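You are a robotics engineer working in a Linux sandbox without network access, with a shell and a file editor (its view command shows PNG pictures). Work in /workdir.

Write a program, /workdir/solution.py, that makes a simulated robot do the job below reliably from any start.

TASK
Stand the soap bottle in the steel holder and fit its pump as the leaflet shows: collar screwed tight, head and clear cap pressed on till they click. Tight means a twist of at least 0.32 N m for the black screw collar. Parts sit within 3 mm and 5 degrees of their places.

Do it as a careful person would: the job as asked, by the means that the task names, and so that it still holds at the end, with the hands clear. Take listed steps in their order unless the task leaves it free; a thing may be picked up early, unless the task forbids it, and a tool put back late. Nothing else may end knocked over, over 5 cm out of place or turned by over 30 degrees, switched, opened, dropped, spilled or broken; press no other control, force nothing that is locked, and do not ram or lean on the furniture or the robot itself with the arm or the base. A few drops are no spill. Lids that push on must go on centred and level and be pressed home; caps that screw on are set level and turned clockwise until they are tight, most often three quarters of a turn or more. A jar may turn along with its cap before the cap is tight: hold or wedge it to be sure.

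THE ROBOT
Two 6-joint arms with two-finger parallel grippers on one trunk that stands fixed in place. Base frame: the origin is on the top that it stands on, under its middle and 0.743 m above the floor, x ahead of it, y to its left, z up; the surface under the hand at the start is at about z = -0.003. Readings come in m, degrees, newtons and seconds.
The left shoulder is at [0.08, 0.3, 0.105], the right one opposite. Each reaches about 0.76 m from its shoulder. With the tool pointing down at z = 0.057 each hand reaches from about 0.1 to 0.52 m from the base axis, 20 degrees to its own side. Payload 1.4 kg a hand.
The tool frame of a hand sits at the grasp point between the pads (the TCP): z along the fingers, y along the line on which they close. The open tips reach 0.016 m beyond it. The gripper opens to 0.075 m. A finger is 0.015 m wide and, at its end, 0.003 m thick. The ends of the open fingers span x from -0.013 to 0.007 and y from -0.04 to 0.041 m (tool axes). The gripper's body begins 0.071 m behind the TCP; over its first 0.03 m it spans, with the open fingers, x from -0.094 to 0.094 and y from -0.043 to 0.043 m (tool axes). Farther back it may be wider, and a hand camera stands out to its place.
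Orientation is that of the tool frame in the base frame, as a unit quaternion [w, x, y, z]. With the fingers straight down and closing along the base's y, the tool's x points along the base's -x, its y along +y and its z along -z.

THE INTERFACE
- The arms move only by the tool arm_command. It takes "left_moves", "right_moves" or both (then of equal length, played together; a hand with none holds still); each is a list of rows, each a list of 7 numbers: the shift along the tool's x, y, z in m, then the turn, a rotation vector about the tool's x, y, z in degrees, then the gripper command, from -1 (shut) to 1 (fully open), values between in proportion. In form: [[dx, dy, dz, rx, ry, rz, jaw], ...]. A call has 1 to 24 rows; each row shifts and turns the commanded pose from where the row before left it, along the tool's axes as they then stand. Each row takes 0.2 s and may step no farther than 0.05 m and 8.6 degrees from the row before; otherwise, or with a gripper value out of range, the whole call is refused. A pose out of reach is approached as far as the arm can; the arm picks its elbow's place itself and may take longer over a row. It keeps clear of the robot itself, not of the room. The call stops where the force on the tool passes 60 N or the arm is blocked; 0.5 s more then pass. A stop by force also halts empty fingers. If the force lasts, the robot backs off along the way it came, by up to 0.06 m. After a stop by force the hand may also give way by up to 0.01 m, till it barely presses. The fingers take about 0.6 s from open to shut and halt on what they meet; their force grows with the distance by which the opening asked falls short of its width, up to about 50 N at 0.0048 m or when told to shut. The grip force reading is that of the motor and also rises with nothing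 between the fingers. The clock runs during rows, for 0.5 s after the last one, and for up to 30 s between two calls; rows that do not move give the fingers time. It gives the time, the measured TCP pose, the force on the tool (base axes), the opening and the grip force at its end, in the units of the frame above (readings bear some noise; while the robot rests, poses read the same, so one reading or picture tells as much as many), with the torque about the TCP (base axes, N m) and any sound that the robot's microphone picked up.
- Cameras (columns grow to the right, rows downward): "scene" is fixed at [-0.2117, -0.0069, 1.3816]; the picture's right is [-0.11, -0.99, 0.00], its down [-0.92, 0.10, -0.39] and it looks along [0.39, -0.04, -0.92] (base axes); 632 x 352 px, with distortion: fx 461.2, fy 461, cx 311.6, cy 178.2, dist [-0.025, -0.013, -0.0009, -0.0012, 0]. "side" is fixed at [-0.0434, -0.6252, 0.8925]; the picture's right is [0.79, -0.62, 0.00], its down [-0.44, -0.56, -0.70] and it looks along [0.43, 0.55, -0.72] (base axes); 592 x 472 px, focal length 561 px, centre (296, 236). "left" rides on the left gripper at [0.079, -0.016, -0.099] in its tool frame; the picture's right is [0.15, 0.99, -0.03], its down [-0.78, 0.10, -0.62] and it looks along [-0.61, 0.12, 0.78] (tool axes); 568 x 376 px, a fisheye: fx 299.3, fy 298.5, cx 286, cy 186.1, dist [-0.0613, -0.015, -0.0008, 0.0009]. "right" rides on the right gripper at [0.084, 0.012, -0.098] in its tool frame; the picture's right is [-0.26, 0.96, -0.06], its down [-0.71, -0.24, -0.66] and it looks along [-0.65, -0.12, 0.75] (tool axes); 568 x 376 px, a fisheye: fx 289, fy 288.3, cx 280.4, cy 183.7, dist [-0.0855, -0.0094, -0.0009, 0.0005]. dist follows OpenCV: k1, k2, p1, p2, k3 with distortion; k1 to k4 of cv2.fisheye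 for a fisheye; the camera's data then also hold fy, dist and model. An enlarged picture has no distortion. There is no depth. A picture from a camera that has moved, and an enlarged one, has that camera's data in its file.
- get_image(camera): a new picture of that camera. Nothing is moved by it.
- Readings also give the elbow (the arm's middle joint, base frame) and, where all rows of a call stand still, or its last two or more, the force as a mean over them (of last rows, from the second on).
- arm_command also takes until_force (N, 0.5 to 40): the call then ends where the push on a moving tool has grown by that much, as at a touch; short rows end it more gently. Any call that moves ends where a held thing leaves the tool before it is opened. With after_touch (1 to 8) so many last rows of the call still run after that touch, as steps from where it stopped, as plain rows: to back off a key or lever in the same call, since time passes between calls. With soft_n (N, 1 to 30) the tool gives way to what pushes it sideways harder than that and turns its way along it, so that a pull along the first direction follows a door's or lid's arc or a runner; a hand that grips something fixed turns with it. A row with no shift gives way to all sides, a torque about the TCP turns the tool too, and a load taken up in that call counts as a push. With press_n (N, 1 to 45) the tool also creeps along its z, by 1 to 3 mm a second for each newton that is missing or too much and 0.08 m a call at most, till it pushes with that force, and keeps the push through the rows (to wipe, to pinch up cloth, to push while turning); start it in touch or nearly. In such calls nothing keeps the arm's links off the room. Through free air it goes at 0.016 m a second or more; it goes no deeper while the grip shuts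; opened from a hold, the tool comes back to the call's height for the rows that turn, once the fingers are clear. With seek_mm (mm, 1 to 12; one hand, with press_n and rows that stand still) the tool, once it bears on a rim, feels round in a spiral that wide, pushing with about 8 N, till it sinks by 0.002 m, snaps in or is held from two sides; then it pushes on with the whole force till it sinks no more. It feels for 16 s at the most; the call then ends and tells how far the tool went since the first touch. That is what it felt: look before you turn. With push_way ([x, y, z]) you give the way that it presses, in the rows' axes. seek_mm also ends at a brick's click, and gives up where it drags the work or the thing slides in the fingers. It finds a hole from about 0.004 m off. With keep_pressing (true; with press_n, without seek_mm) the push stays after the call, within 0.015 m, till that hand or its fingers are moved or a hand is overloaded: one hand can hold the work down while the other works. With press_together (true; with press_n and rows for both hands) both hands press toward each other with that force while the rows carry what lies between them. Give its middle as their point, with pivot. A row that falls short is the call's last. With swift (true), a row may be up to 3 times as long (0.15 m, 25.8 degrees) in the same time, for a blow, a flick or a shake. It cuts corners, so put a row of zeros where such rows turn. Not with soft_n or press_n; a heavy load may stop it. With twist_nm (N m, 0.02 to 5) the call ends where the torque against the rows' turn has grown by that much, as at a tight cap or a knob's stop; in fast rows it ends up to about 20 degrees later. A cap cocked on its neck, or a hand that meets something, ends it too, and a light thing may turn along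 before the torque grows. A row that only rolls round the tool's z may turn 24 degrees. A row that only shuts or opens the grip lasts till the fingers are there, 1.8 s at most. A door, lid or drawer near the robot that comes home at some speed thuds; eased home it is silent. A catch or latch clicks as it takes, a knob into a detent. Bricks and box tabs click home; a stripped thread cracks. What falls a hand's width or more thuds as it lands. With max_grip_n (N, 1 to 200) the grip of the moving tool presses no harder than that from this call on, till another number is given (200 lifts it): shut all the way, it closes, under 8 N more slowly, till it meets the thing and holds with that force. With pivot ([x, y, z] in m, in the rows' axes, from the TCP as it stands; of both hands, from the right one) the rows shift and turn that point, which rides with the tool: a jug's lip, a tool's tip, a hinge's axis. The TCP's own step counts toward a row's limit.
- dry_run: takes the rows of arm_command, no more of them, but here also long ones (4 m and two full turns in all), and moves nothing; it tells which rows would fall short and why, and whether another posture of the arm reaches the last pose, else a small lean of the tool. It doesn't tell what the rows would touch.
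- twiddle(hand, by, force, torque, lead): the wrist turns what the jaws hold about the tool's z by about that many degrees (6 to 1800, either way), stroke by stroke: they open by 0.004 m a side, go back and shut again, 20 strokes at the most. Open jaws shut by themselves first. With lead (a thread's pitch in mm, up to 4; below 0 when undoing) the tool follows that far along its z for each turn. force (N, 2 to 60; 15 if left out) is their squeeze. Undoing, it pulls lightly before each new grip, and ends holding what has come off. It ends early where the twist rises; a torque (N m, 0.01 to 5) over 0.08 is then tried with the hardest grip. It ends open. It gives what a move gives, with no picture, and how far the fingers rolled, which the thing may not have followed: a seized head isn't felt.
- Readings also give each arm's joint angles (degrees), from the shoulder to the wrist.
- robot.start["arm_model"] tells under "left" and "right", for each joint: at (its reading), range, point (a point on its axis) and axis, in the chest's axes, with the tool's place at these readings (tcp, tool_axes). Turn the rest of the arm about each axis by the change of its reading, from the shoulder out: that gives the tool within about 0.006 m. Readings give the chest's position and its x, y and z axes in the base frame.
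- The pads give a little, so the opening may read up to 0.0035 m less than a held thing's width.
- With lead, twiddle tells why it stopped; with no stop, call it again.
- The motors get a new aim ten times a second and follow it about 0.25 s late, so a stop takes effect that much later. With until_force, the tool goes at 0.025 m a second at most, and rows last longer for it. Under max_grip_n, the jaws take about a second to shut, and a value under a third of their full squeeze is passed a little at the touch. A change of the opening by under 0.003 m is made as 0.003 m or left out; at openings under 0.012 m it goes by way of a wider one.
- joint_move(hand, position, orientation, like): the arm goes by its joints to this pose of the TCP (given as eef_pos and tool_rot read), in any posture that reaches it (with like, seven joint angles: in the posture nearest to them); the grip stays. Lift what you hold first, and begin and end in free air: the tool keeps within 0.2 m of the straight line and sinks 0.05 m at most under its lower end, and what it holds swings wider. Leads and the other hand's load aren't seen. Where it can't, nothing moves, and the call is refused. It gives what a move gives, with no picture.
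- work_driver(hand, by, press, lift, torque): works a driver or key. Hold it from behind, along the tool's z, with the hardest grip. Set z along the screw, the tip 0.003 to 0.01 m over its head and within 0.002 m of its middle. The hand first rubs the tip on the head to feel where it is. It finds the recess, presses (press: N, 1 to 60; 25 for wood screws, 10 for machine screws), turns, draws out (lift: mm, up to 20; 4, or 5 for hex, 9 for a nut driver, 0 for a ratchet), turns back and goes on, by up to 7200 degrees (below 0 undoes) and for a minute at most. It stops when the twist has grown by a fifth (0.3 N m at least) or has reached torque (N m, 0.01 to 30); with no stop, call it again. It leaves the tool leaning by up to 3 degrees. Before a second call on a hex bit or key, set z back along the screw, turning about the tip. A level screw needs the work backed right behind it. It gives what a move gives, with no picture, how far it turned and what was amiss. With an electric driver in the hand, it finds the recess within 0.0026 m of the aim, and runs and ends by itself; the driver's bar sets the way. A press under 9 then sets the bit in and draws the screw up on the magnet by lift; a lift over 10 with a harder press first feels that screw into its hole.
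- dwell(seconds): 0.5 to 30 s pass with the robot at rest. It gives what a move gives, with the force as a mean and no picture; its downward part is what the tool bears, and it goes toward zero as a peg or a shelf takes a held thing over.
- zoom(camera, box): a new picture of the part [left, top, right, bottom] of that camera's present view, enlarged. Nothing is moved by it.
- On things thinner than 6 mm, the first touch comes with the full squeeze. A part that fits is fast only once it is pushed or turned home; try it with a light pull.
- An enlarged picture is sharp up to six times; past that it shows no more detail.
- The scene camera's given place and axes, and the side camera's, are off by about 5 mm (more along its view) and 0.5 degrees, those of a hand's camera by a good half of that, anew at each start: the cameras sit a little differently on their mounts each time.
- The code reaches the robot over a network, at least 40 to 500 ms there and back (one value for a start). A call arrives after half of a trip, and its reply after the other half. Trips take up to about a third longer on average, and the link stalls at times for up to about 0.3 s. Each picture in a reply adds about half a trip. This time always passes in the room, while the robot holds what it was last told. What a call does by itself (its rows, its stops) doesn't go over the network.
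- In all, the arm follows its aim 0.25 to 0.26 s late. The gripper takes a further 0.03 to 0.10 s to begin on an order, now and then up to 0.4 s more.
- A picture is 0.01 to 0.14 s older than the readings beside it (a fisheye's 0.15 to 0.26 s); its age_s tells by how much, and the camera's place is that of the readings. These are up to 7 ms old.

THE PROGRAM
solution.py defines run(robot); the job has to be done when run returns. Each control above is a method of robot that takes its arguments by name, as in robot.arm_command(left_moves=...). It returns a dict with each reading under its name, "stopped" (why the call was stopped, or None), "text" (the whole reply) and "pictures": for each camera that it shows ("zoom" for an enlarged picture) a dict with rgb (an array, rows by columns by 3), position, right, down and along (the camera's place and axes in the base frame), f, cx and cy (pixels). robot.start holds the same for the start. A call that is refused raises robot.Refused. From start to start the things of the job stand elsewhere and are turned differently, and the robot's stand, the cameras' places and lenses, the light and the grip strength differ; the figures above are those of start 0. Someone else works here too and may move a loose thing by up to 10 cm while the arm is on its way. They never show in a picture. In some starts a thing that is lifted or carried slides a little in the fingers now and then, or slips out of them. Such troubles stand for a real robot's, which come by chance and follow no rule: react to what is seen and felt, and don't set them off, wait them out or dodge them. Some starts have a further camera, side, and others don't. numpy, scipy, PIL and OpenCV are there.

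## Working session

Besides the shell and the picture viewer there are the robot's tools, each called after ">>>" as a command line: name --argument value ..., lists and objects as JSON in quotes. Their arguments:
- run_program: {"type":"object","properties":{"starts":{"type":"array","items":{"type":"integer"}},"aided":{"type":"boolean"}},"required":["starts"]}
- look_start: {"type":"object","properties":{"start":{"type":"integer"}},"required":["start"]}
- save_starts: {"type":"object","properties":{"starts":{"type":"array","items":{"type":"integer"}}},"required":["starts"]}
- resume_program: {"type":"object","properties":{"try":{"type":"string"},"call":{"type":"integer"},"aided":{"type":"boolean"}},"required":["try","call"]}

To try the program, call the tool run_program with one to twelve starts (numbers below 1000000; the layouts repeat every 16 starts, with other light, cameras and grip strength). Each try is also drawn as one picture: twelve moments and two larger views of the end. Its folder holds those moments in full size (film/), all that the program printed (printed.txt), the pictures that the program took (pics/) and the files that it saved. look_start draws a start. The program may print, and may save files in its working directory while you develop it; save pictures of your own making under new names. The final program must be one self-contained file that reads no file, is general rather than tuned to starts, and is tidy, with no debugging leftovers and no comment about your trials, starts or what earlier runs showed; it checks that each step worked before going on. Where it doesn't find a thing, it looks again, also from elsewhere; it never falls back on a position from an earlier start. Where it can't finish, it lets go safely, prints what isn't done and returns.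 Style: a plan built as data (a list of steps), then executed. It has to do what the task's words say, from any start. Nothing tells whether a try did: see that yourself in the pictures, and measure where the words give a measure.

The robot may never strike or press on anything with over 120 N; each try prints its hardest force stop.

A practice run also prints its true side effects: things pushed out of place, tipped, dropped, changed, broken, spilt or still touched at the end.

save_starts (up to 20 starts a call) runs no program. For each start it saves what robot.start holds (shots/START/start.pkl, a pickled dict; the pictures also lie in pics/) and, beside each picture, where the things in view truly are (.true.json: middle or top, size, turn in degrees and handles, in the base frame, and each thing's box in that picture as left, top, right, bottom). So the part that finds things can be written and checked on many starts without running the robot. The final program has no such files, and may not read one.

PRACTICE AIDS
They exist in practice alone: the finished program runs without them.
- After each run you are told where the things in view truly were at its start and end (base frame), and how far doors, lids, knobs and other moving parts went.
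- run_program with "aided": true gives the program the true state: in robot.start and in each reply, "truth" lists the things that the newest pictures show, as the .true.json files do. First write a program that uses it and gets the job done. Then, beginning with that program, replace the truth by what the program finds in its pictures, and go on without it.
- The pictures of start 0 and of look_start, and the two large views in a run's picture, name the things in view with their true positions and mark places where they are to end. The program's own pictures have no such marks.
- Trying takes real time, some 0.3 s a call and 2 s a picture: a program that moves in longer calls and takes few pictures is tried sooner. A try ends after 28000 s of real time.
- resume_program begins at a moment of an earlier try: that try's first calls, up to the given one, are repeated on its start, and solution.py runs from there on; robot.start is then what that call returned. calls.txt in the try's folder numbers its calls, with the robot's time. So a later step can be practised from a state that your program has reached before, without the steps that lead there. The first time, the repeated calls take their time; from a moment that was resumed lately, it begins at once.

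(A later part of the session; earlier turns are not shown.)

```bash
cd /workdir && cat src/70_bench.py src/75_survey.py src/80_calib.py
```

```text
# ---------------------------------------------------------------- the table and ways across it

ROOMY = 0.04  # more room than this is as good as any


def gaps_to(bodies, obstacles, levels=()):
    """The room that bodies have, beyond their berths, over each level and to each obstacle."""
    points = np.vstack([apply(body.frame, body.shape.skin) for body in bodies])
    berths = np.concatenate([np.full(len(body.shape.skin), body.shape.berth) for body in bodies])
    gaps = [np.min(points[:, 2] - berths) - level for level in levels]
    for shape, frame in obstacles:
        local = apply(inv(frame), points)
        near = norm(local - shape.middle, axis=1) < shape.radius + ROOMY + berths
        gaps.append(np.min(shape.gaps(local[near]) - berths[near]) if near.any() else ROOMY)
    return np.minimum(gaps, ROOMY)


def within_limits(q):
    return np.clip(q, Chain.LOW + 3 * DEG, Chain.HIGH - 3 * DEG)


def detour(clear, start, goal):
    """Grows ways at random from two postures, mostly upward, till they meet: the stops to the goal."""
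    dice = np.random.default_rng(0)
    outs, backs = [[start]], [[goal]]
    for ways, others in ((outs, backs), (backs, outs)) * 100:
        way = ways[dice.integers(len(ways))]
        q = within_limits(way[-1] + dice.uniform(0, 0.5) * (Chain.RAISED - way[-1] + dice.normal(0, 0.6, 6)))
        if clear([way[-1], q]):
            ways.append([*way, q])
            others.sort(key=lambda other: -norm(other[-1] - q))
            if clear([q, others[-1][-1]]):
                return outs[-1][1:] + backs[-1][::-1]
    return None


class Bench:
    """The robot and all that is known about the table before it."""

    def __init__(self, robot):
        self.robot = robot
        self.arms = [Arm(robot, name) for name in ("left", "right")]
        self.cameras = {name: camera_pose(picture) for name, picture in robot.start["pictures"].items()
                        if name in ("scene", "side")}
        self.stand = Body(stand_shape([arm.chain.base for arm in self.arms]), np.eye(4))
        self.fence = Body(fence_shape(), np.eye(4))
        self.things = all_things()
        self.stack = [self.things["holder"]]  # what is put together so far, from the bottom up
        self.table, self.scale = 0.0, 1.0

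    def other(self, arm):
        return self.arms[arm is self.arms[0]]

    def nearest_first(self, point):
        return sorted(self.arms, key=lambda arm: norm(arm.chain.base - point))

    def resting(self, but=()):
        """The things whose places are known and that no hand holds."""
        left_out = [*but, *(arm.load for arm in self.arms)]
        return [thing for thing in self.things.values()
                if thing.pose is not None and thing not in left_out]

    @property
    def floor(self):
        """The height to travel and look above: clear of small parts, and of whatever is missing."""
        heights = [thing.heights(np.eye(4))[1] for thing in self.things.values()
                   if thing.pose is None and thing.name != "leaflet"]
        return self.table + max([0.045, *heights])

    def ground(self, point):
        """The point of the table or of a board that lies under a point."""
        boards = [thing for thing in self.resting() if thing.name in ("rack", "board")]
        low = np.array([*point[:2], self.table + 2 * MM])
        raised = any(board.shape.gaps(apply(inv(board.body().frame), [low]))[0] < 0 for board in boards)
        return np.array([*point[:2], self.table + raised * 7.6 * MM * self.scale])

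    def obstacles(self, arm, but=()):
        other = self.other(arm)
        held = [other.load.body(other.tool @ other.hold)] if other.load else []
        return [*(thing.body() for thing in self.resting(but)), self.stand, self.fence,
                *other.bodies(other.q, other.opening), *held]

    def halo(self):
        """More room round the leaflet, which stands where the outstretched arms are least exact."""
        return [thing.body(thing.pose @ shift(side * 0.035, -0.03, 0.02))
                for thing in self.resting() if thing.name == "leaflet" for side in (-1, 1)]

    def rooms(self, arm, q, obstacles, opening=None, laden=False):
        """An arm's room in a posture, with its load if laden: over the floor, over the table,
        to each obstacle and to itself."""
        upper, *bodies = arm.bodies(q, arm.opening if opening is None else opening)
        tool = bodies[2].frame
        if laden and arm.load:
            bodies.append(arm.load.body(tool @ arm.hold))
        camera = apply(tool @ arm.mount, [[0, 0, -0.02]])
        own = min(link.shape.gaps(apply(inv(link.frame), camera))[0] for link in (upper, bodies[0]))
        ahead = (place(tool @ inv(Chain.TOOL)) - arm.chain.base) @ axis(turn_z(q[0]), 0)
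        return np.r_[gaps_to(bodies, obstacles, (self.floor, self.table)), gaps_to(bodies[2:], [upper]),
                     own - 0.03, ahead - 0.02]

    def room(self, arm, q, obstacles, opening=None, laden=False):
        """The least of these, the floor aside."""
        return self.rooms(arm, q, obstacles, opening, laden)[1:].min()

    def route(self, arm, goal, winding=False):
        """Postures to pass on the way to a goal: the lowest way that keeps clear.

        What is close at one of its ends may be close near that end.
        """
        obstacles = self.obstacles(arm) + self.halo()
        ends = [(q, self.rooms(arm, q, obstacles, laden=True)) for q in (arm.q, goal)]

        def tilt(q):
            return angle_between(axis(arm.tool_at(q) @ arm.hold), UP)

        def passable(q, wanted):
            if arm.load and arm.load.name == "bottle" and tilt(q) > max(tilt(arm.q), tilt(goal)) + 18 * DEG:
                return False
            eased = [rooms - 2 * MM + (4 * wanted - np.minimum(rooms, 0)) * norm(q - end) for end, rooms in ends]
            return np.all(self.rooms(arm, q, obstacles, laden=True) > np.minimum(wanted, np.minimum(*eased)))

        def clear(stops, wanted=0.008):
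            return all(passable(q, wanted) for start, end in zip(stops, stops[1:])
                       for q in arm.spaced(start, end, 0.5)[::-1])
        lifts = [(0, 0), (6, 0), (12, 0), (20, 0), (8, 12), (30, 0), (15, 20), (25, 30), (45, 15)]
        for wanted, (up, back) in itertools.product((0.035, 0.02, 0.008), lifts):
            lift = np.array([0, -back, -up, up + back, 0, 0]) * DEG
            stops = [*(within_limits(q + lift) for q, _ in ends if up), goal]
            if clear([arm.q, *stops], wanted):
                return stops
        if winding:
            return detour(functools.partial(clear, wanted=0.02), arm.q, goal) or detour(clear, arm.q, goal)
        return None

    def travel(self, arm, goal):
        """Takes an arm to a posture through free air."""
        stops = self.route(arm, goal, winding=True)
        if stops is None:
            raise Setback(f"there is no clear way for the {arm.name} arm")
        for stop in stops:
            arm.follow(arm.spaced(arm.q, stop, 0.5 if arm.load else 1.0))

    def park(self, *arms):
        """Raises arms and turns them to their own sides, one that has a free way there first."""
        away = [arm for arm in arms if np.abs(arm.parked - arm.q).max() > 2 * DEG]
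        for winding in (True, False) * (len(away) > 1):
            away.sort(key=lambda arm: self.route(arm, arm.parked, winding) is None)
        for arm in away:
            self.travel(arm, arm.parked)
        for arm in arms:
            arm.drift = np.eye(4)

    def look_from(self, arm, point, distances, cost, avoid=()):
        """Aims a hand's camera at a point, along the free line of sight whose cost is least.

        It takes the first of the distances that it can; False if there is none.
        """
        lens, options = place(arm.mount), []
        arm.grip(arm.WIDEST)
        sight = unit([0.02, 0, 0.016] - lens)
        for swing, lean, roll in itertools.product(range(-120, 121, 15), range(0, 76, 15), range(-90, 91, 45)):
            tool = hand_pose((0, 0, 0), arm.bearing(point) + swing * DEG, lean * DEG, roll * DEG)
            q = arm.joints(at(point - apply(tool, lens + distances[0] * sight), tool), 3 * DEG)
            if q is not None:
                options.append((cost(apply(tool, sight)) + 0.12 * norm(q[4:]) + 0.05 * norm(q - arm.q), q))
        obstacles, halo = self.obstacles(arm) + list(avoid), self.halo()
        for _, q in sorted(options, key=lambda option: option[0]):
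            eye = place(arm.tool_at(q) @ arm.mount)
            near = point + 0.045 * unit(eye - point)
            if (self.rooms(arm, q, obstacles + halo).min() > 0.018
                    and not any(shape.hides(apply(inv(frame), [near]), apply(inv(frame), eye), 6 * MM)[0]
                                for shape, frame in obstacles) and self.route(arm, q)):
                self.travel(arm, q)
                return True
        return len(distances) > 1 and self.look_from(arm, point, distances[1:], cost, avoid)

    def view(self, arm, point, radius, subjects):
        """A hand's view of some things; all else that is known may hide them."""
        view = arm.view(point, radius)
        other = self.other(arm)
        view.fixtures = [(thing.body(), 1.5 * MM) for thing in self.resting(subjects)
                         if thing.name not in ("board", "leaflet")]
        view.fixtures += [(body, 1.5 * MM) for body in other.bodies(other.q, other.opening)[3:]]
        if arm.load and arm.load not in subjects:
            view.riders.append((arm.load.body(inv(arm.mount) @ arm.hold), 2 * MM))
        return view


def slanted(facing, descent):
    """A cost for lines of sight: how far they are off the one with that heading and descent."""
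    return functools.partial(angle_between, axis(turn_z(facing) @ turn_y(descent), 0))
# ---------------------------------------------------------------- finding the things

FIELD = np.array([[-0.05, -0.56], [0.70, 0.48]])  # the corners of the part of the table that is searched
LANDMARKS = ("holder", "rack", "board")


def plan_view(robot, name, camera, scale=1500):
    """The table as a fixed camera sees it, pieced together and redrawn as a plan."""
    whole = robot.get_image(camera=name)["pictures"][name]
    xs, ys = (np.arange(far, near, -1 / scale) for near, far in FIELD.T)
    points = apply(inv(camera), np.dstack([*np.meshgrid(xs, ys, indexing="ij"), np.outer(xs, 0 * ys)]))
    pixels = lens_pixels(whole, points)
    rough = sample(whole["rgb"], pixels).astype(np.float32)
    size = np.array(whole["rgb"].shape[1::-1])
    tile = size * whole["f"] / (scale * norm(place(camera) - [*FIELD.mean(axis=0), 0]))
    low, high = (np.clip(bound(pixels, axis=(0, 1)), 0, size) for bound in (np.min, np.max))
    counts = np.ceil((high - low) / tile / 0.97).astype(int)
    plan = rough.copy()
    for corner in itertools.product(*map(np.linspace, low, np.maximum(high - tile, low), counts)):
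        box = np.r_[corner, np.minimum(corner + tile, size)]
        if np.all((pixels[::8, ::8] > box[:2]) & (pixels[::8, ::8] < box[2:]), axis=2).sum() > 30:
            part = robot.zoom(camera=name, box=box.tolist())["pictures"]["zoom"]
            within = lens_pixels(part, points)
            inside = np.all((within > 0) & (within < np.array(part["rgb"].shape[1::-1]) - 1), axis=2)
            values = sample(part["rgb"], within)[inside]
            plan[inside] = values * np.median(rough[inside] / (values + 0.5), axis=0)
    return level_view(plan, place(camera), scale, np.all((pixels > 0) & (pixels < size - 1), axis=2))


def level_view(plan, eye, scale, shown):
    """A plan of the table as the view of a camera that looks straight down."""
    plan[~shown] = np.median(plan[shown], axis=0)
    cy, cx = (FIELD[1] - eye[:2]) * scale
    view = View({"rgb": np.uint8(np.minimum(plan, 255)), "f": scale * eye[2], "cx": cx, "cy": cy},
                at(eye, turn_z(-90 * DEG) @ turn_x(math.pi)))
    view.open = cv2.erode(np.float32(shown), None, iterations=6)
    return view


def outlooks(bench):
    """Views of the table from one place after another, for as long as more are wanted."""
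    def cleared(view):
        view.blank([bench.stand, *(body for arm in bench.arms for body in arm.bodies(arm.q, arm.opening))], 5)
        for thing in bench.resting():
            view.leave_out(thing.body())
        return view
    for name, camera in bench.cameras.items():
        bench.park(*bench.arms)
        yield cleared(plan_view(bench.robot, name, camera))
    for spot in block((0.38, 0.14), (-0.3, -0.01, 0.28), [bench.table]):
        arm = bench.nearest_first(spot)[0]
        bench.park(bench.other(arm))
        if bench.look_from(arm, spot, (0.36, 0.42), slanted(arm.bearing(spot), 70 * DEG)):
            yield cleared(arm.view(spot, 0.2))


def pump_in_post(bench, view, pose):
    """The score and pose of the pump in the post of a rack that stands at a pose."""
    post = apply(bench.things["rack"].body(pose).frame, POST * MM)
    return refine(view, bench.things["pump"], shift(*post), 3)


def likeness(tone, other):
    """How alike two colours are (0 to 1); their hues count for more than their lightness."""
    apart = np.subtract(tone, other)
    return 1 / (1 + (apart.mean() / 0.35) ** 2 + (apart.std() / 0.06) ** 2)


def backing(bench, view, thing, pose):
    """How much, besides its edges, speaks for a thing being at a pose (0 to 1)."""
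    if thing.name == "rack":
        return pump_in_post(bench, view, pose)[0]
    frame, points = thing.body(pose).frame, thing.shape.points
    tone = view.tone(apply(frame, 0.6 * points + 0.4 * points.mean(axis=0)))
    signs = [likeness(tone - view.ground_tone, thing.colour)]
    if thing.name == "leaflet":  # the paper has to end at this corner
        beside = block(range(-70, -10, 5), (2, 5), (0,)), block(range(20, 100, 5), (-20, -8), (0,))
        signs += [np.std(view.tone(apply(frame, patch * MM)) - tone) / 0.06 for patch in beside]
    return min(signs)


def sightings(bench, view, thing):
    """The poses in which a view may show a thing, the likeliest first."""
    if thing.name == "pump" and bench.things["rack"].pose is not None:
        score, pose = pump_in_post(bench, view, bench.things["rack"].pose)
        if score > 0.42:
            yield pose
    step = max(0.12 * view.pose[2, 3], 0.05)
    spots = block(*(np.arange(near + step / 2, far, step) for near, far in FIELD.T), [bench.table])
    others, found = [other.body() for other in bench.resting([thing])], []
    for score, pose in search(view, thing, spots[view.holds(view.pixels(spots))], 0.55 * step):
        if (all(shape.gaps(apply(inv(frame), [thing.middle(pose)]))[0] > 0 for shape, frame in others)
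                and any(norm(place(pose) - arm.chain.base) < 0.575 for arm in bench.arms)
                and all(norm(place(pose) - point) > 0.03 for point in thing.not_at)):
            found.append((0.7 * score + 0.3 * backing(bench, view, thing, pose), pose))
    yield from (pose for score, pose in best_first(found) if score > 0.3)


def survey(bench):
    """Looks for all things, from one outlook after another till the landmarks are among those found."""
    views = outlooks(bench)
    while missing := [name for name in LANDMARKS if bench.things[name].pose is None]:
        view = next(views, None)
        if view is None:
            raise Setback(f"the {missing[0]} is nowhere to be seen")
        for thing in bench.things.values():
            if thing.pose is None:
                thing.pose = next(sightings(bench, view, thing), None)
                if thing.pose is not None:
                    view.leave_out(thing.body())
# ---------------------------------------------------------------- measuring the arms by their cameras

def doubts(distance, angle):
    """Spreads for the six steps of a pose, from mm and degrees."""
    return [distance * MM] * 3 + [angle * DEG] * 3


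def resect(view, bodies, point, distance, angle):
    """Corrects a view's camera, about a point, till it sees bodies where they are: a Match."""
    start = np.r_[-slide(view, bodies, point, 3 * distance * MM), 0, 0, 0]
    reaches = [4 + 5 * angle] * 3 + [4 + 2 * angle] * 2 + [5, 4, 3, 2]
    return fit([view], lambda values: ([about(point, from_steps(values)) @ view.pose], bodies),
               doubts(distance, angle), reaches, start)


def find_mount(arm, views):
    """Finds where a hand's camera sits, from views that show its wide open fingers."""
    found = []
    for view in views:
        view.pose, view.riders = arm.mount, []
        fingers = both_fingers(finger_edges(), np.eye(4), arm.opening)
        found.append(resect(view, fingers, np.zeros(3), 3.5, 0.3).values)
    arm.mount = from_steps(np.median(found, axis=0)) @ arm.mount


def calibrate(bench):
    """Looks at holder and boards from several sides and works out the joints' offsets, the
    table's height and the parts' size."""
    survey(bench)
    marks = [bench.things[name] for name in LANDMARKS]
    shots = []
    for arm in bench.arms:
        near, far = sorted(marks[1:], key=lambda mark: norm(place(mark.pose) - arm.chain.base))
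        fingers = []
        bench.park(bench.other(arm))
        for mark, swing, descent, distance in (
                (near, -50, 50, 0.25), (near, 50, 50, 0.3), (marks[0], 60, 45, 0.24), (far, 0, 30, 0.34),
                (marks[0], 0, 25, 0.36), (marks[0], 0, 50, 0.22), (marks[0], -60, 45, 0.27)):
            point = apply(mark.pose, [0, 0, 0.03])
            sight = slanted(arm.bearing(point) + swing * DEG, descent * DEG)
            if bench.look_from(arm, point, (distance, distance + 0.07), sight):
                shots.append((arm, arm.q, bench.view(arm, point, 0.13, marks), point))
                if len(fingers) < 3:
                    fingers.append(arm.view(apply(arm.tool, [0, 0, -0.015]), 0.065))
        if len(fingers) < 3:
            raise Setback(f"the {arm.name} hand gets too few views of holder and boards")
        find_mount(arm, fingers)
    bench.park(*bench.arms)
    overview = plan_view(bench.robot, "scene", bench.cameras["scene"])
    overview.fixtures = [(thing.body(), 1.5 * MM) for thing in bench.resting(marks)]
    correction = adjust(bench, marks, shots, overview)
    bench.cameras["scene"] = correction @ bench.cameras["scene"]
    for thing in bench.resting(marks):
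        pose = correction @ thing.pose
        ray = thing.middle(pose) - place(bench.cameras["scene"])
        if thing.name == "pump" and thing.tilt < 45 * DEG:
            sink = pose[2, 3] - bench.table - POST[2] * MM * bench.scale
        else:
            sink = thing.heights(pose)[0] - bench.ground(thing.middle(pose))[2]
        thing.pose = shift(*-ray * sink / ray[2]) @ pose
    for name in GRIPS:
        bench.things[name].size = scaled(bench.scale)


def adjust(bench, marks, shots, overview):
    """Fits joint offsets, table height, size and landmarks to all shots at once.

    Gives the correction for the camera of the overview.
    """
    flat = [at([*place(mark.pose)[:2], 0], turn_z(heading(axis(mark.pose, 0)))) for mark in marks]
    spreads = [[1.5 * DEG] * 12, [0.01, 0.025, 0.025, 0.025], [0.012, 0.012, 2 * DEG] * len(marks),
               doubts(8, 0.5), doubts(1.2, 0.25) * len(shots)]
    cuts = np.cumsum([len(spread) for spread in spreads])[:-1]

    def arrange(values):
        offsets, (table, grown, *sides), moves, scene, errors = np.split(values, cuts)
        bench.table, bench.scale = table, 1 + grown
        for arm, offset in zip(bench.arms, offsets.reshape(2, 6)):
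            arm.offset = offset
        for mark, pose, (x, y, yaw) in zip(marks, flat, moves.reshape(-1, 3)):
            mark.pose = shift(x, y, table) @ pose @ turn_z(yaw)
            mark.size = np.diag([*np.add(sides, 1), 1, 1]) if mark.name == "board" else scaled(1 + grown)
        cameras = [about(point, from_steps(error)) @ arm.tool_at(q) @ arm.mount
                   for (arm, q, _, point), error in zip(shots, errors.reshape(-1, 6))]
        return [*cameras, overview.pose @ from_steps(scene)], [mark.body() for mark in marks]
    start = [np.zeros(cuts[-1])]
    bodies = [mark.body(pose) for mark, pose in zip(marks, flat)]
    for arm, q, view, point in shots:
        view.pose = arm.chain.tool(q) @ arm.mount
        start.append(resect(view, bodies, point, 15, 3).values)
    match = fit([view for _, _, view, _ in shots] + [overview], arrange, np.concatenate(spreads),
                (12, 8, 6, 4, 3, 2), np.concatenate(start))
    cameras, _ = arrange(match.values)
    for mark, scores in zip(marks, np.sort(match.scores[:-1].T)):
        if scores[-2] < 0.42:
            mark.not_at.append(place(mark.pose))
            mark.pose = None
            raise Setback(f"the {mark.name} isn't where it seemed to be")
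    return cameras[-1] @ inv(overview.pose)
```

```bash
cd /workdir && cat src/82_inspect.py src/85_grasp.py
```

```text
# ---------------------------------------------------------------- close looks

def lay(views, cameras, part, pose, spread, others=()):
    """Fits a part, and other things that stay about put, to several views at once.

    Gives the Match and the poses of the cameras, of the part and of the others.
    """
    middle = part.middle(pose)
    starts = ([(middle, camera, doubts(1.0 if len(views) > 1 or others else 0.05, 0.2)) for camera in cameras]
              + [(middle, pose, spread)]
              + [(other.middle(), other.pose, [*doubts(0.4, 0.01)[:5], 2 * DEG]) for other in others])

    def poses(values):
        return [about(point, from_steps(steps)) @ start
                for (point, start, _), steps in zip(starts, values.reshape(-1, 6))]

    def arrange(values):
        found = poses(values)
        return found[:len(views)], list(map(Thing.body, (part, *others), found[len(views):]))
    match = fit(views, arrange, np.ravel([start[2] for start in starts]), (14, 12, 10, 8, 6, 5, 4, 3, 2))
    return match, poses(match.values)


def correct(view, things, point):
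    """Sets a view's camera right by known things, if they show well enough: the correction."""
    match = resect(view, list(map(Thing.body, things)), point, 3, 0.4)
    correction = about(point, from_steps(match.values * (match.score > 0.35)))
    view.pose = correction @ view.pose
    return correction


def crossing(views, points):
    """The point nearest to each view's line of sight through its point."""
    across = [np.eye(3) - 0.999 * np.outer(ray, ray)
              for ray in unit(np.array(points) - [place(view.pose) for view in views])]
    return np.linalg.solve(sum(across), sum(map(np.dot, across, points)))


def lid_sign(view, cap, pose):
    """How clearly a view shows the inner rim of the cap's closed end where a pose puts it."""
    frame = cap.body(pose).frame
    eye, signs = apply(inv(frame), place(view.pose)), [0.0]
    for height in np.arange(46, 48.1, 0.5):
        rim = ring(16.35, height, 96) * MM
        rim = rim[rim[:, :2] @ unit(eye[:2]) * np.sign(rim[0, 2] - eye[2]) > 3 * MM]
        pixels, normals = edge_pixels(view.lens, inv(view.pose) @ frame, rim, np.cross(UP, rim))
        outside, inside = sample(view.smooth, [pixels + 2 * normals, pixels - 2 * normals])
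        signs.append(norm(np.median(outside - inside, axis=0)))
    return max(signs)


def recognise(views, part, point):
    """How a part rests near a point: the Match, its pose, and whether that is beyond doubt."""
    def fitted(pose):
        match, poses = lay(views, [view.pose for view in views], part, pose, doubts(3, 8))
        return match.support, match, poses[-1]

    def both_ways(pose):
        return pose, about(part.middle(pose), turn(math.pi * axis(pose, 0))) @ pose

    def best_spin(pose):
        spins = (pose @ turn_z(spin * DEG) for spin in range(0, 360, 12))
        return max(spins, key=lambda spun: sum(edge_scores(view, [part.body(spun)], 3, 2).max() for view in views))
    poses = [at(point - part.middle(rest), rest) for rest in part.fine_rests + part.rare_rests]
    guesses, found = [], []
    for results in zip(*(sweep(view, part, poses, 0.022, 60, by_colour=0) for view in views)):
        scores, slid = zip(*results)
        middles = list(map(part.middle, slid))
        guesses.append((sum(scores), shift(*crossing(views, middles) - middles[0]) @ slid[0]))
    for _, pose in best_first(guesses):
        if len(found) < 8 and sum(axis(pose) @ axis(other) > 0.9 for *_, other in found) < 3:
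            found.append(fitted(pose))
    found += [fitted(best_spin(way)) for way in both_ways(best_first(found)[0][2])]
    support, match, pose = best_first(found)[0]
    if not part.shape.opaque:
        (more, pose), (less, _) = best_first((sum(lid_sign(view, part, way) for view in views), way)
                                             for way in both_ways(pose))
        return match, pose, more > 1.8 * less + 0.015
    return match, pose, all(support > 12 + rival for rival, _, other in found if axis(pose) @ axis(other) < 0.9)


def close_view(bench, part, point, earlier):
    """A hand's view of a point from another side than earlier views, set right by the landmarks."""
    def cost(sight):
        apart = [angle_between(sight, point - place(view.pose)) for view in earlier]
        return abs(angle_between(sight, -UP) - 45 * DEG) - min([55 * DEG, *apart])
    marks = [bench.things[name] for name in LANDMARKS if name != part.name]
    for arm in bench.nearest_first(point):
        bench.park(bench.other(arm))
        if bench.look_from(arm, point, part.shape.radius + np.array([0.19, 0.22, 0.27]), cost):
            correction = correct(bench.view(arm, point, 0.12, marks), marks, point)
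            view = bench.view(arm, point, part.shape.radius + 0.022, [part])
            view.pose = correction @ view.pose
            return view
    return None


def inspect(bench, part):
    """Looks at a part from nearby till it is clear how it rests; False if it isn't there."""
    views, point, seen = [], part.middle(), False
    while len(views) < 4 and (view := close_view(bench, part, point, views)):
        views.append(view)
        if len(views) > 1:
            match, pose, sure = recognise(views[-3:], part, point)
            seen = match.scores[-1].max() > 0.3 and match.score > 0.38
            if seen:
                point = part.middle(pose)
                sunk = bench.ground(point)[2] - part.heights(pose)[0]
                part.pose = shift(z=sunk * (0 < sunk < 4 * MM)) @ pose
                if sure:
                    return True
            elif match.scores.max() < 0.38 or len(views) > 2:
                return False
    return seen and match.score > 0.45


def locate(bench, part):
    """Finds a part where it was last seen, or else wherever a camera shows it now."""
    if part.pose is not None and inspect(bench, part):
        return
    part.pose = None
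    for view in outlooks(bench):
        for part.pose in itertools.islice(sightings(bench, view, part), 3):
            if inspect(bench, part):
                return
        part.pose = None
    raise Setback(f"the {part.name} is nowhere to be seen")


def locate_stack(bench):
    """Finds the holder anew, with all that stands in it."""
    holder, things = bench.stack[0], bench.things
    whole = Thing(holder.name, joined([thing.body() for thing in bench.stack]), holder.colour,
                  holder.rough_rests, holder.fine_rests)
    whole.pose, whole.size = holder.pose, holder.size
    bench.things = {thing.name: thing for thing in (*things.values(), whole) if thing not in bench.stack}
    try:
        locate(bench, whole)
    finally:
        bench.things = things
    turned = turn_z(wrap(heading(axis(inv(holder.pose) @ whole.pose, 0)), 90 * DEG))
    moved = shift(*(whole.middle() - whole.middle(holder.pose))[:2]) @ about(place(holder.pose), turned)
    for thing in bench.stack:
        thing.pose = moved @ thing.pose


def measure(bench, arms, part, tilt, stack=()):
    """Measures a part that is in or under the first of the hands, with the stack if it is over it."""
    arm, subjects = arms[0], [part, *stack]
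    if arm.load is part:
        part.pose = arm.tool @ arm.hold
    point = (part.middle() + stack[-1].top) / 2 if stack else part.middle()
    radius = norm(part.middle() - point) + min(part.shape.radius, 0.05) + 0.016
    views = [bench.view(viewer, point, radius, subjects) for viewer in arms]
    starts = [([view.pose for view in views], part.pose)]
    if stack:
        for view in views:
            correct(view, stack, point)
        starts.append(([view.pose for view in views],
                       views[0].pose @ inv(arm.mount) @ arm.hold if arm.load is part else part.pose))
    cameras, pose = starts[-1]
    middle = part.middle(pose)
    slid = crossing(views, [middle + slide(view, [part.body(pose)], middle, 0.012) for view in views])
    starts.append((cameras, shift(*slid - middle) @ pose))
    match, poses = max((lay(views, cameras, part, pose, [*doubts(3, tilt)[:5], 4 * DEG], stack)
                        for cameras, pose in starts), key=lambda result: result[0].support)
    seen = match.scores.max(axis=0)
    if seen[0] < 0.3 or stack and seen[1:].max() < 0.35:
        raise Setback(f"the {part.name if seen[0] < 0.3 else stack[-1].name} isn't seen where it should be")
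    for viewer, camera in zip(arms, poses if stack else ()):
        viewer.drift = camera @ inv(viewer.tool @ viewer.mount) @ viewer.drift
    for thing, pose in zip(subjects, poses[len(arms):]):
        thing.pose = pose
    if arm.load is part:
        arm.hold = inv(arm.tool) @ part.pose
# ---------------------------------------------------------------- taking parts and putting them down

PADS = np.array([1, 0, 8]) * MM  # the middle of the pads' ends, in the tool's frame
CLEARANCE = 16 * MM  # how much wider than a part the fingers open
LEANS = np.arange(-30, 52, 3) * DEG
NO_WAY = np.inf, None
SETTLES = 23 * DEG  # a part that is let go no farther than this from a rest falls into it


def pads_at(point, facing, lean):
    return hand_pose(point, facing, lean) @ shift(*-PADS)


def width_of(part):
    return part.grip.width * MM * part.size[0, 0]


def choices(bench, arm, options, lift, opening, but=(), margin=4 * DEG):
    """The (cost, tool) options that the arm can come down to, easiest first, with its strain added."""
    obstacles, queue = bench.obstacles(arm, but), []
    for number, (cost, tool) in enumerate(options):
        postures = (arm.joints(shift(z=up) @ tool, margin) for up in (lift, lift / 2, 0.01, 0))
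        postures = list(itertools.takewhile(lambda q: q is not None, postures))
        if len(postures) == 4:
            cost += abs(angle_between(axis(tool), -UP) - 12 * DEG) + 0.3 * norm(postures[-1][4:])
            heapq.heappush(queue, (cost, number, tool, postures))
    while queue:
        cost, number, tool, postures = heapq.heappop(queue)
        if not postures:
            yield cost, tool
        elif bench.room(arm, postures.pop(), obstacles, opening) > 0:
            room = min(bench.room(arm, q, obstacles, opening) for q in postures)
            if room > MM:
                heapq.heappush(queue, (cost + 150 * max(0.009 - room, 0), number, tool, []))


def grasps(part):
    """Tool poses at which a part can be taken as it rests; the fingers close across its axis."""
    along = axis(part.pose)
    if abs(along[2]) > 0.7:
        frame = part.pose if along[2] > 0 else part.pose @ turn_x(math.pi)
        sides, leans = part.grip.standing, LEANS[::2]
    else:
        frame, sides, leans = turn_z(heading(along)), part.grip.lying, LEANS
    floor = part.heights()[0] + 2.5 * MM
    for height, side, lean in itertools.product(part.grip.heights, sides, leans):
        tool = at(part.on_axis(height), frame) @ pads_at((0, 0, 0), side * DEG, lean)
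        tips = apply(tool, block((-5, 7), (0,), (16,)) * MM)[:, 2].min()
        yield 0.01 * height, shift(z=max(floor - tips, 0)) @ tool


def seat_pose(bench, part, height, spin):
    """The pose of a part on the axis of its base, turned by a spin against the bottle."""
    bottle = bench.stack[:2][-1]
    return at(bench.things[part.seat.base].on_axis(height), turn_z(heading(axis(bottle.pose, 0)) + spin))


def ways_to_seat(bench, arm, part, hold, margin=4 * DEG):
    """Tool poses at which a part, held so, rests in its seat."""
    seat = part.seat
    tools = (seat_pose(bench, part, seat.rest, spin * DEG) @ inv(hold) for spin in range(0, 360, seat.period))
    options = [(0, tool) for tool in tools if angle_between(axis(tool), -UP) < seat.lean * DEG - margin]
    lift = (seat.stops[0] - seat.rest) * MM * bench.scale
    return choices(bench, arm, options, lift, width_of(part) + CLEARANCE, [part], margin)


def free_spots(bench, arm, part):
    """The roomiest level places within easy reach."""
    things = [thing.body() for thing in bench.resting([part]) if thing.name != "board"] + [bench.stand]
    found = []
    for swing, reach in itertools.product(range(-40, 41, 10), np.arange(0.18, 0.37, 0.03)):
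        spot = bench.ground(arm.chain.base + reach * axis(turn_z(swing * DEG), 0))
        if all(bench.ground(spot + beside)[2] == spot[2] for beside in ring(part.shape.radius + 0.012, 0, 8)):
            room = min(shape.gaps(apply(inv(frame), [spot + 0.01 * UP]))[0] for shape, frame in things)
            found.append((min(room, 0.12) - 0.15 * norm(spot - part.middle()), spot))
    return [spot for _, spot in best_first(found)[:5]]


def ways_to_rest(bench, arm, part, hold, tilt, spots):
    """Tool poses at which a part, held so, touches the ground and settles with about that tilt.

    One that is left lying is laid across the arm's reach, where the hand can lean the most.
    """
    options = []
    for lean in LEANS:
        off = abs(angle_between(axis(hand_pose(UP, 0, lean) @ hold), UP) - tilt)
        for spot, swing in itertools.product(spots if off < SETTLES else (), range(-105, 106, 15)):
            tool = hand_pose(spot, arm.bearing(spot) + swing * DEG, lean)
            foot = np.r_[part.middle(tool @ hold)[:2], part.heights(tool @ hold)[0]]
            lengthwise = abs(axis(tool @ hold) @ unit(spot - arm.chain.base))
            options.append((5 * off + 4 * math.sin(tilt) * lengthwise, shift(*spot - foot) @ tool))
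    return choices(bench, arm, options, 0.04, width_of(part) + CLEARANCE, [part])


def best_grasp(bench, arm, part, tilt):
    """The easiest tool pose on a part from which an arm can seat it or, with a tilt given, rest it so."""
    options = [(cost, tool) for cost, tool in grasps(part) if arm.joints(tool) is not None]
    if tilt is not None:
        spots = free_spots(bench, arm, part)
        options = [(5 * min(abs(angle_between(axis(hand_pose(UP, 0, lean) @ inv(tool) @ part.pose), UP) - tilt)
                            for lean in LEANS[1:-1:2]), tool) for _, tool in options]
    least, best = np.inf, None
    for cost, tool in choices(bench, arm, options, part.grip.lift * MM, width_of(part) + CLEARANCE, [part]):
        if cost > least or tilt is not None and best is not None:
            break
        hold = inv(tool) @ part.pose
        ways = (ways_to_seat(bench, arm, part, hold) if tilt is None
                else ways_to_rest(bench, arm, part, hold, tilt, spots))
        cost += 2 * next(ways, NO_WAY)[0]
        if cost < least:
            least, best = cost, tool
    return best


def next_tilts(part):
    """What a grasp may serve for, best first: to seat a part (None), to rest it a quarter turn
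    nearer to upright, or just to move it."""
    quarters = round(part.tilt / (90 * DEG))
    return [None, *(90 * DEG * np.arange(max(quarters - 1, 0), quarters + 1))]


def plan_grasp(bench, part):
    """An arm, its tool pose on the part, and the tilt with which to rest the part first, if any."""
    for tilt, arm in itertools.product(next_tilts(part), bench.nearest_first(part.middle())):
        if any(arm.joints(tool) is not None for _, tool in grasps(part)):
            bench.park(bench.other(arm))
            tool = best_grasp(bench, arm, part, tilt)
            if tool is not None:
                return arm, tool, tilt
    raise Setback(f"no hand can take the {part.name} where it is")


def plan_rest(bench, arm, part, tilt):
    """The tool pose at which to rest a held part with a tilt, if it can be so that the next grasp gets on."""
    tried = []
    for _, tool in ways_to_rest(bench, arm, part, arm.hold, tilt, free_spots(bench, arm, part)):
        if all(norm(to_steps(inv(tool) @ other) / doubts(40, 25)) > 1 for other in tried):
            pose = tool @ arm.hold
            along = math.cos(tilt) * UP + math.sin(tilt) * unit(axis(pose) * [1, 1, 0])
            settled = about(part.middle(pose), align(axis(pose), along)) @ pose
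            part.pose = shift(z=part.heights(pose)[0] - part.heights(settled)[0]) @ settled
            if any(best_grasp(bench, arm, part, then) is not None for then in next_tilts(part)[:-1]):
                return tool
            tried.append(tool)
        if len(tried) > 20:
            break
    if not tried:
        raise Setback(f"there is no place to stand the {part.name} up")
    return tried[0]


def pick(bench, arm, part, tool):
    """Comes down on a part, following it by eye, grips it and lifts it."""
    grip, width = part.grip, width_of(part)
    heights = [0.04] * int(part.heights()[1] - tool[2, 3] > 0.02) + [0.02, 0, 0]
    bench.travel(arm, arm.needed(arm.above(tool, heights[0] + 0.025)))
    arm.grip(width + CLEARANCE)
    for height in heights:
        before = part.pose
        measure(bench, [arm], part, 0.05)
        tool = part.pose @ inv(before) @ tool
        if norm(place(tool) + height * UP - place(arm.tool)) > 4 * MM:
            arm.line(shift(z=height) @ tool)
    arm.settle(tool, PADS, MM, 5)
    arm.grip(width - grip.squeeze * MM, grip.force)
    if not width - 5 * MM < arm.opening < width + 6 * MM:
        raise Setback(f"the fingers did not close on the {part.name}")
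    arm.load, arm.hold, arm.source = part, inv(arm.tool) @ part.pose, part.pose
    arm.rise(grip.lift * MM)
    measure(bench, [arm], part, 4)


def let_go(arm, lift):
    arm.relax()
    arm.grip(max(arm.opening, width_of(arm.load)) + CLEARANCE)
    arm.load.pose, arm.load = arm.tool @ arm.hold, None
    arm.rise(lift)


def put_down(bench, arm, tool, lift):
    bench.travel(arm, arm.needed(shift(z=lift) @ tool))
    arm.line(shift(z=-3 * MM) @ tool, 4 * MM, free=False)
    let_go(arm, 0.04)


def fetch(bench, part):
    """Takes a located part so that it can be seated, standing it up first if need be: the arm."""
    for _ in range(5):
        arm, tool, tilt = plan_grasp(bench, part)
        pick(bench, arm, part, tool)
        if tilt is None:
            return arm
        put_down(bench, arm, plan_rest(bench, arm, part, tilt), 0.04)
        locate(bench, part)
    raise Setback(f"the {part.name} won't stand up")


def still_holds(arm):
    """Feels whether a hand's load is still between its fingers."""
    width, kept = width_of(arm.load), arm.width
    arm.grip(min(kept, width - 12 * MM), arm.load.grip.force)
    there = arm.opening > width - 8 * MM
    arm.grip(kept, arm.load.grip.force)
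    return there


def put_back(bench, arm):
    """Puts a hand's load where it was taken from, or else on any free spot."""
    part = arm.load
    lift, spots = part.grip.lift * MM, free_spots(bench, arm, part)
    ways = [choices(bench, arm, [(0, arm.source @ inv(arm.hold))], lift, width_of(part), [part], DEG)]
    ways += [ways_to_rest(bench, arm, part, arm.hold, tilt * DEG, spots) for tilt in (0, 90, 180)]
    for height, options in zip((lift, 0.04, 0.04, 0.04), ways):
        for _, tool in options:
            return put_down(bench, arm, tool, height)
    raise Setback(f"there is no place to put the {part.name} down")


def stand_down(bench):
    """After a setback: frees both hands, puts down what they hold and parks them."""
    for arm in bench.arms:
        arm.relax()
        if arm.load and not still_holds(arm):
            part, arm.load = arm.load, None
            seat = seat_pose(bench, part, part.seat.rest, 0)
            part.pose = seat if norm(place(seat - arm.tool @ arm.hold)[:2]) < 0.02 else None
        if not arm.load and arm.opening > arm.width + 3 * MM:
            arm.grip(arm.opening + CLEARANCE)
    for arm in sorted(bench.arms, key=lambda arm: -arm.tool[2, 3]):
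        with contextlib.suppress(Setback):
            for _ in range(6):
                if bench.room(arm, arm.q, bench.obstacles(arm), laden=True) < 0.012:
                    arm.rise(0.025)
    for arm in bench.arms:
        if arm.load:
            bench.park(bench.other(arm))
            put_back(bench, arm)
    bench.park(*bench.arms)
```

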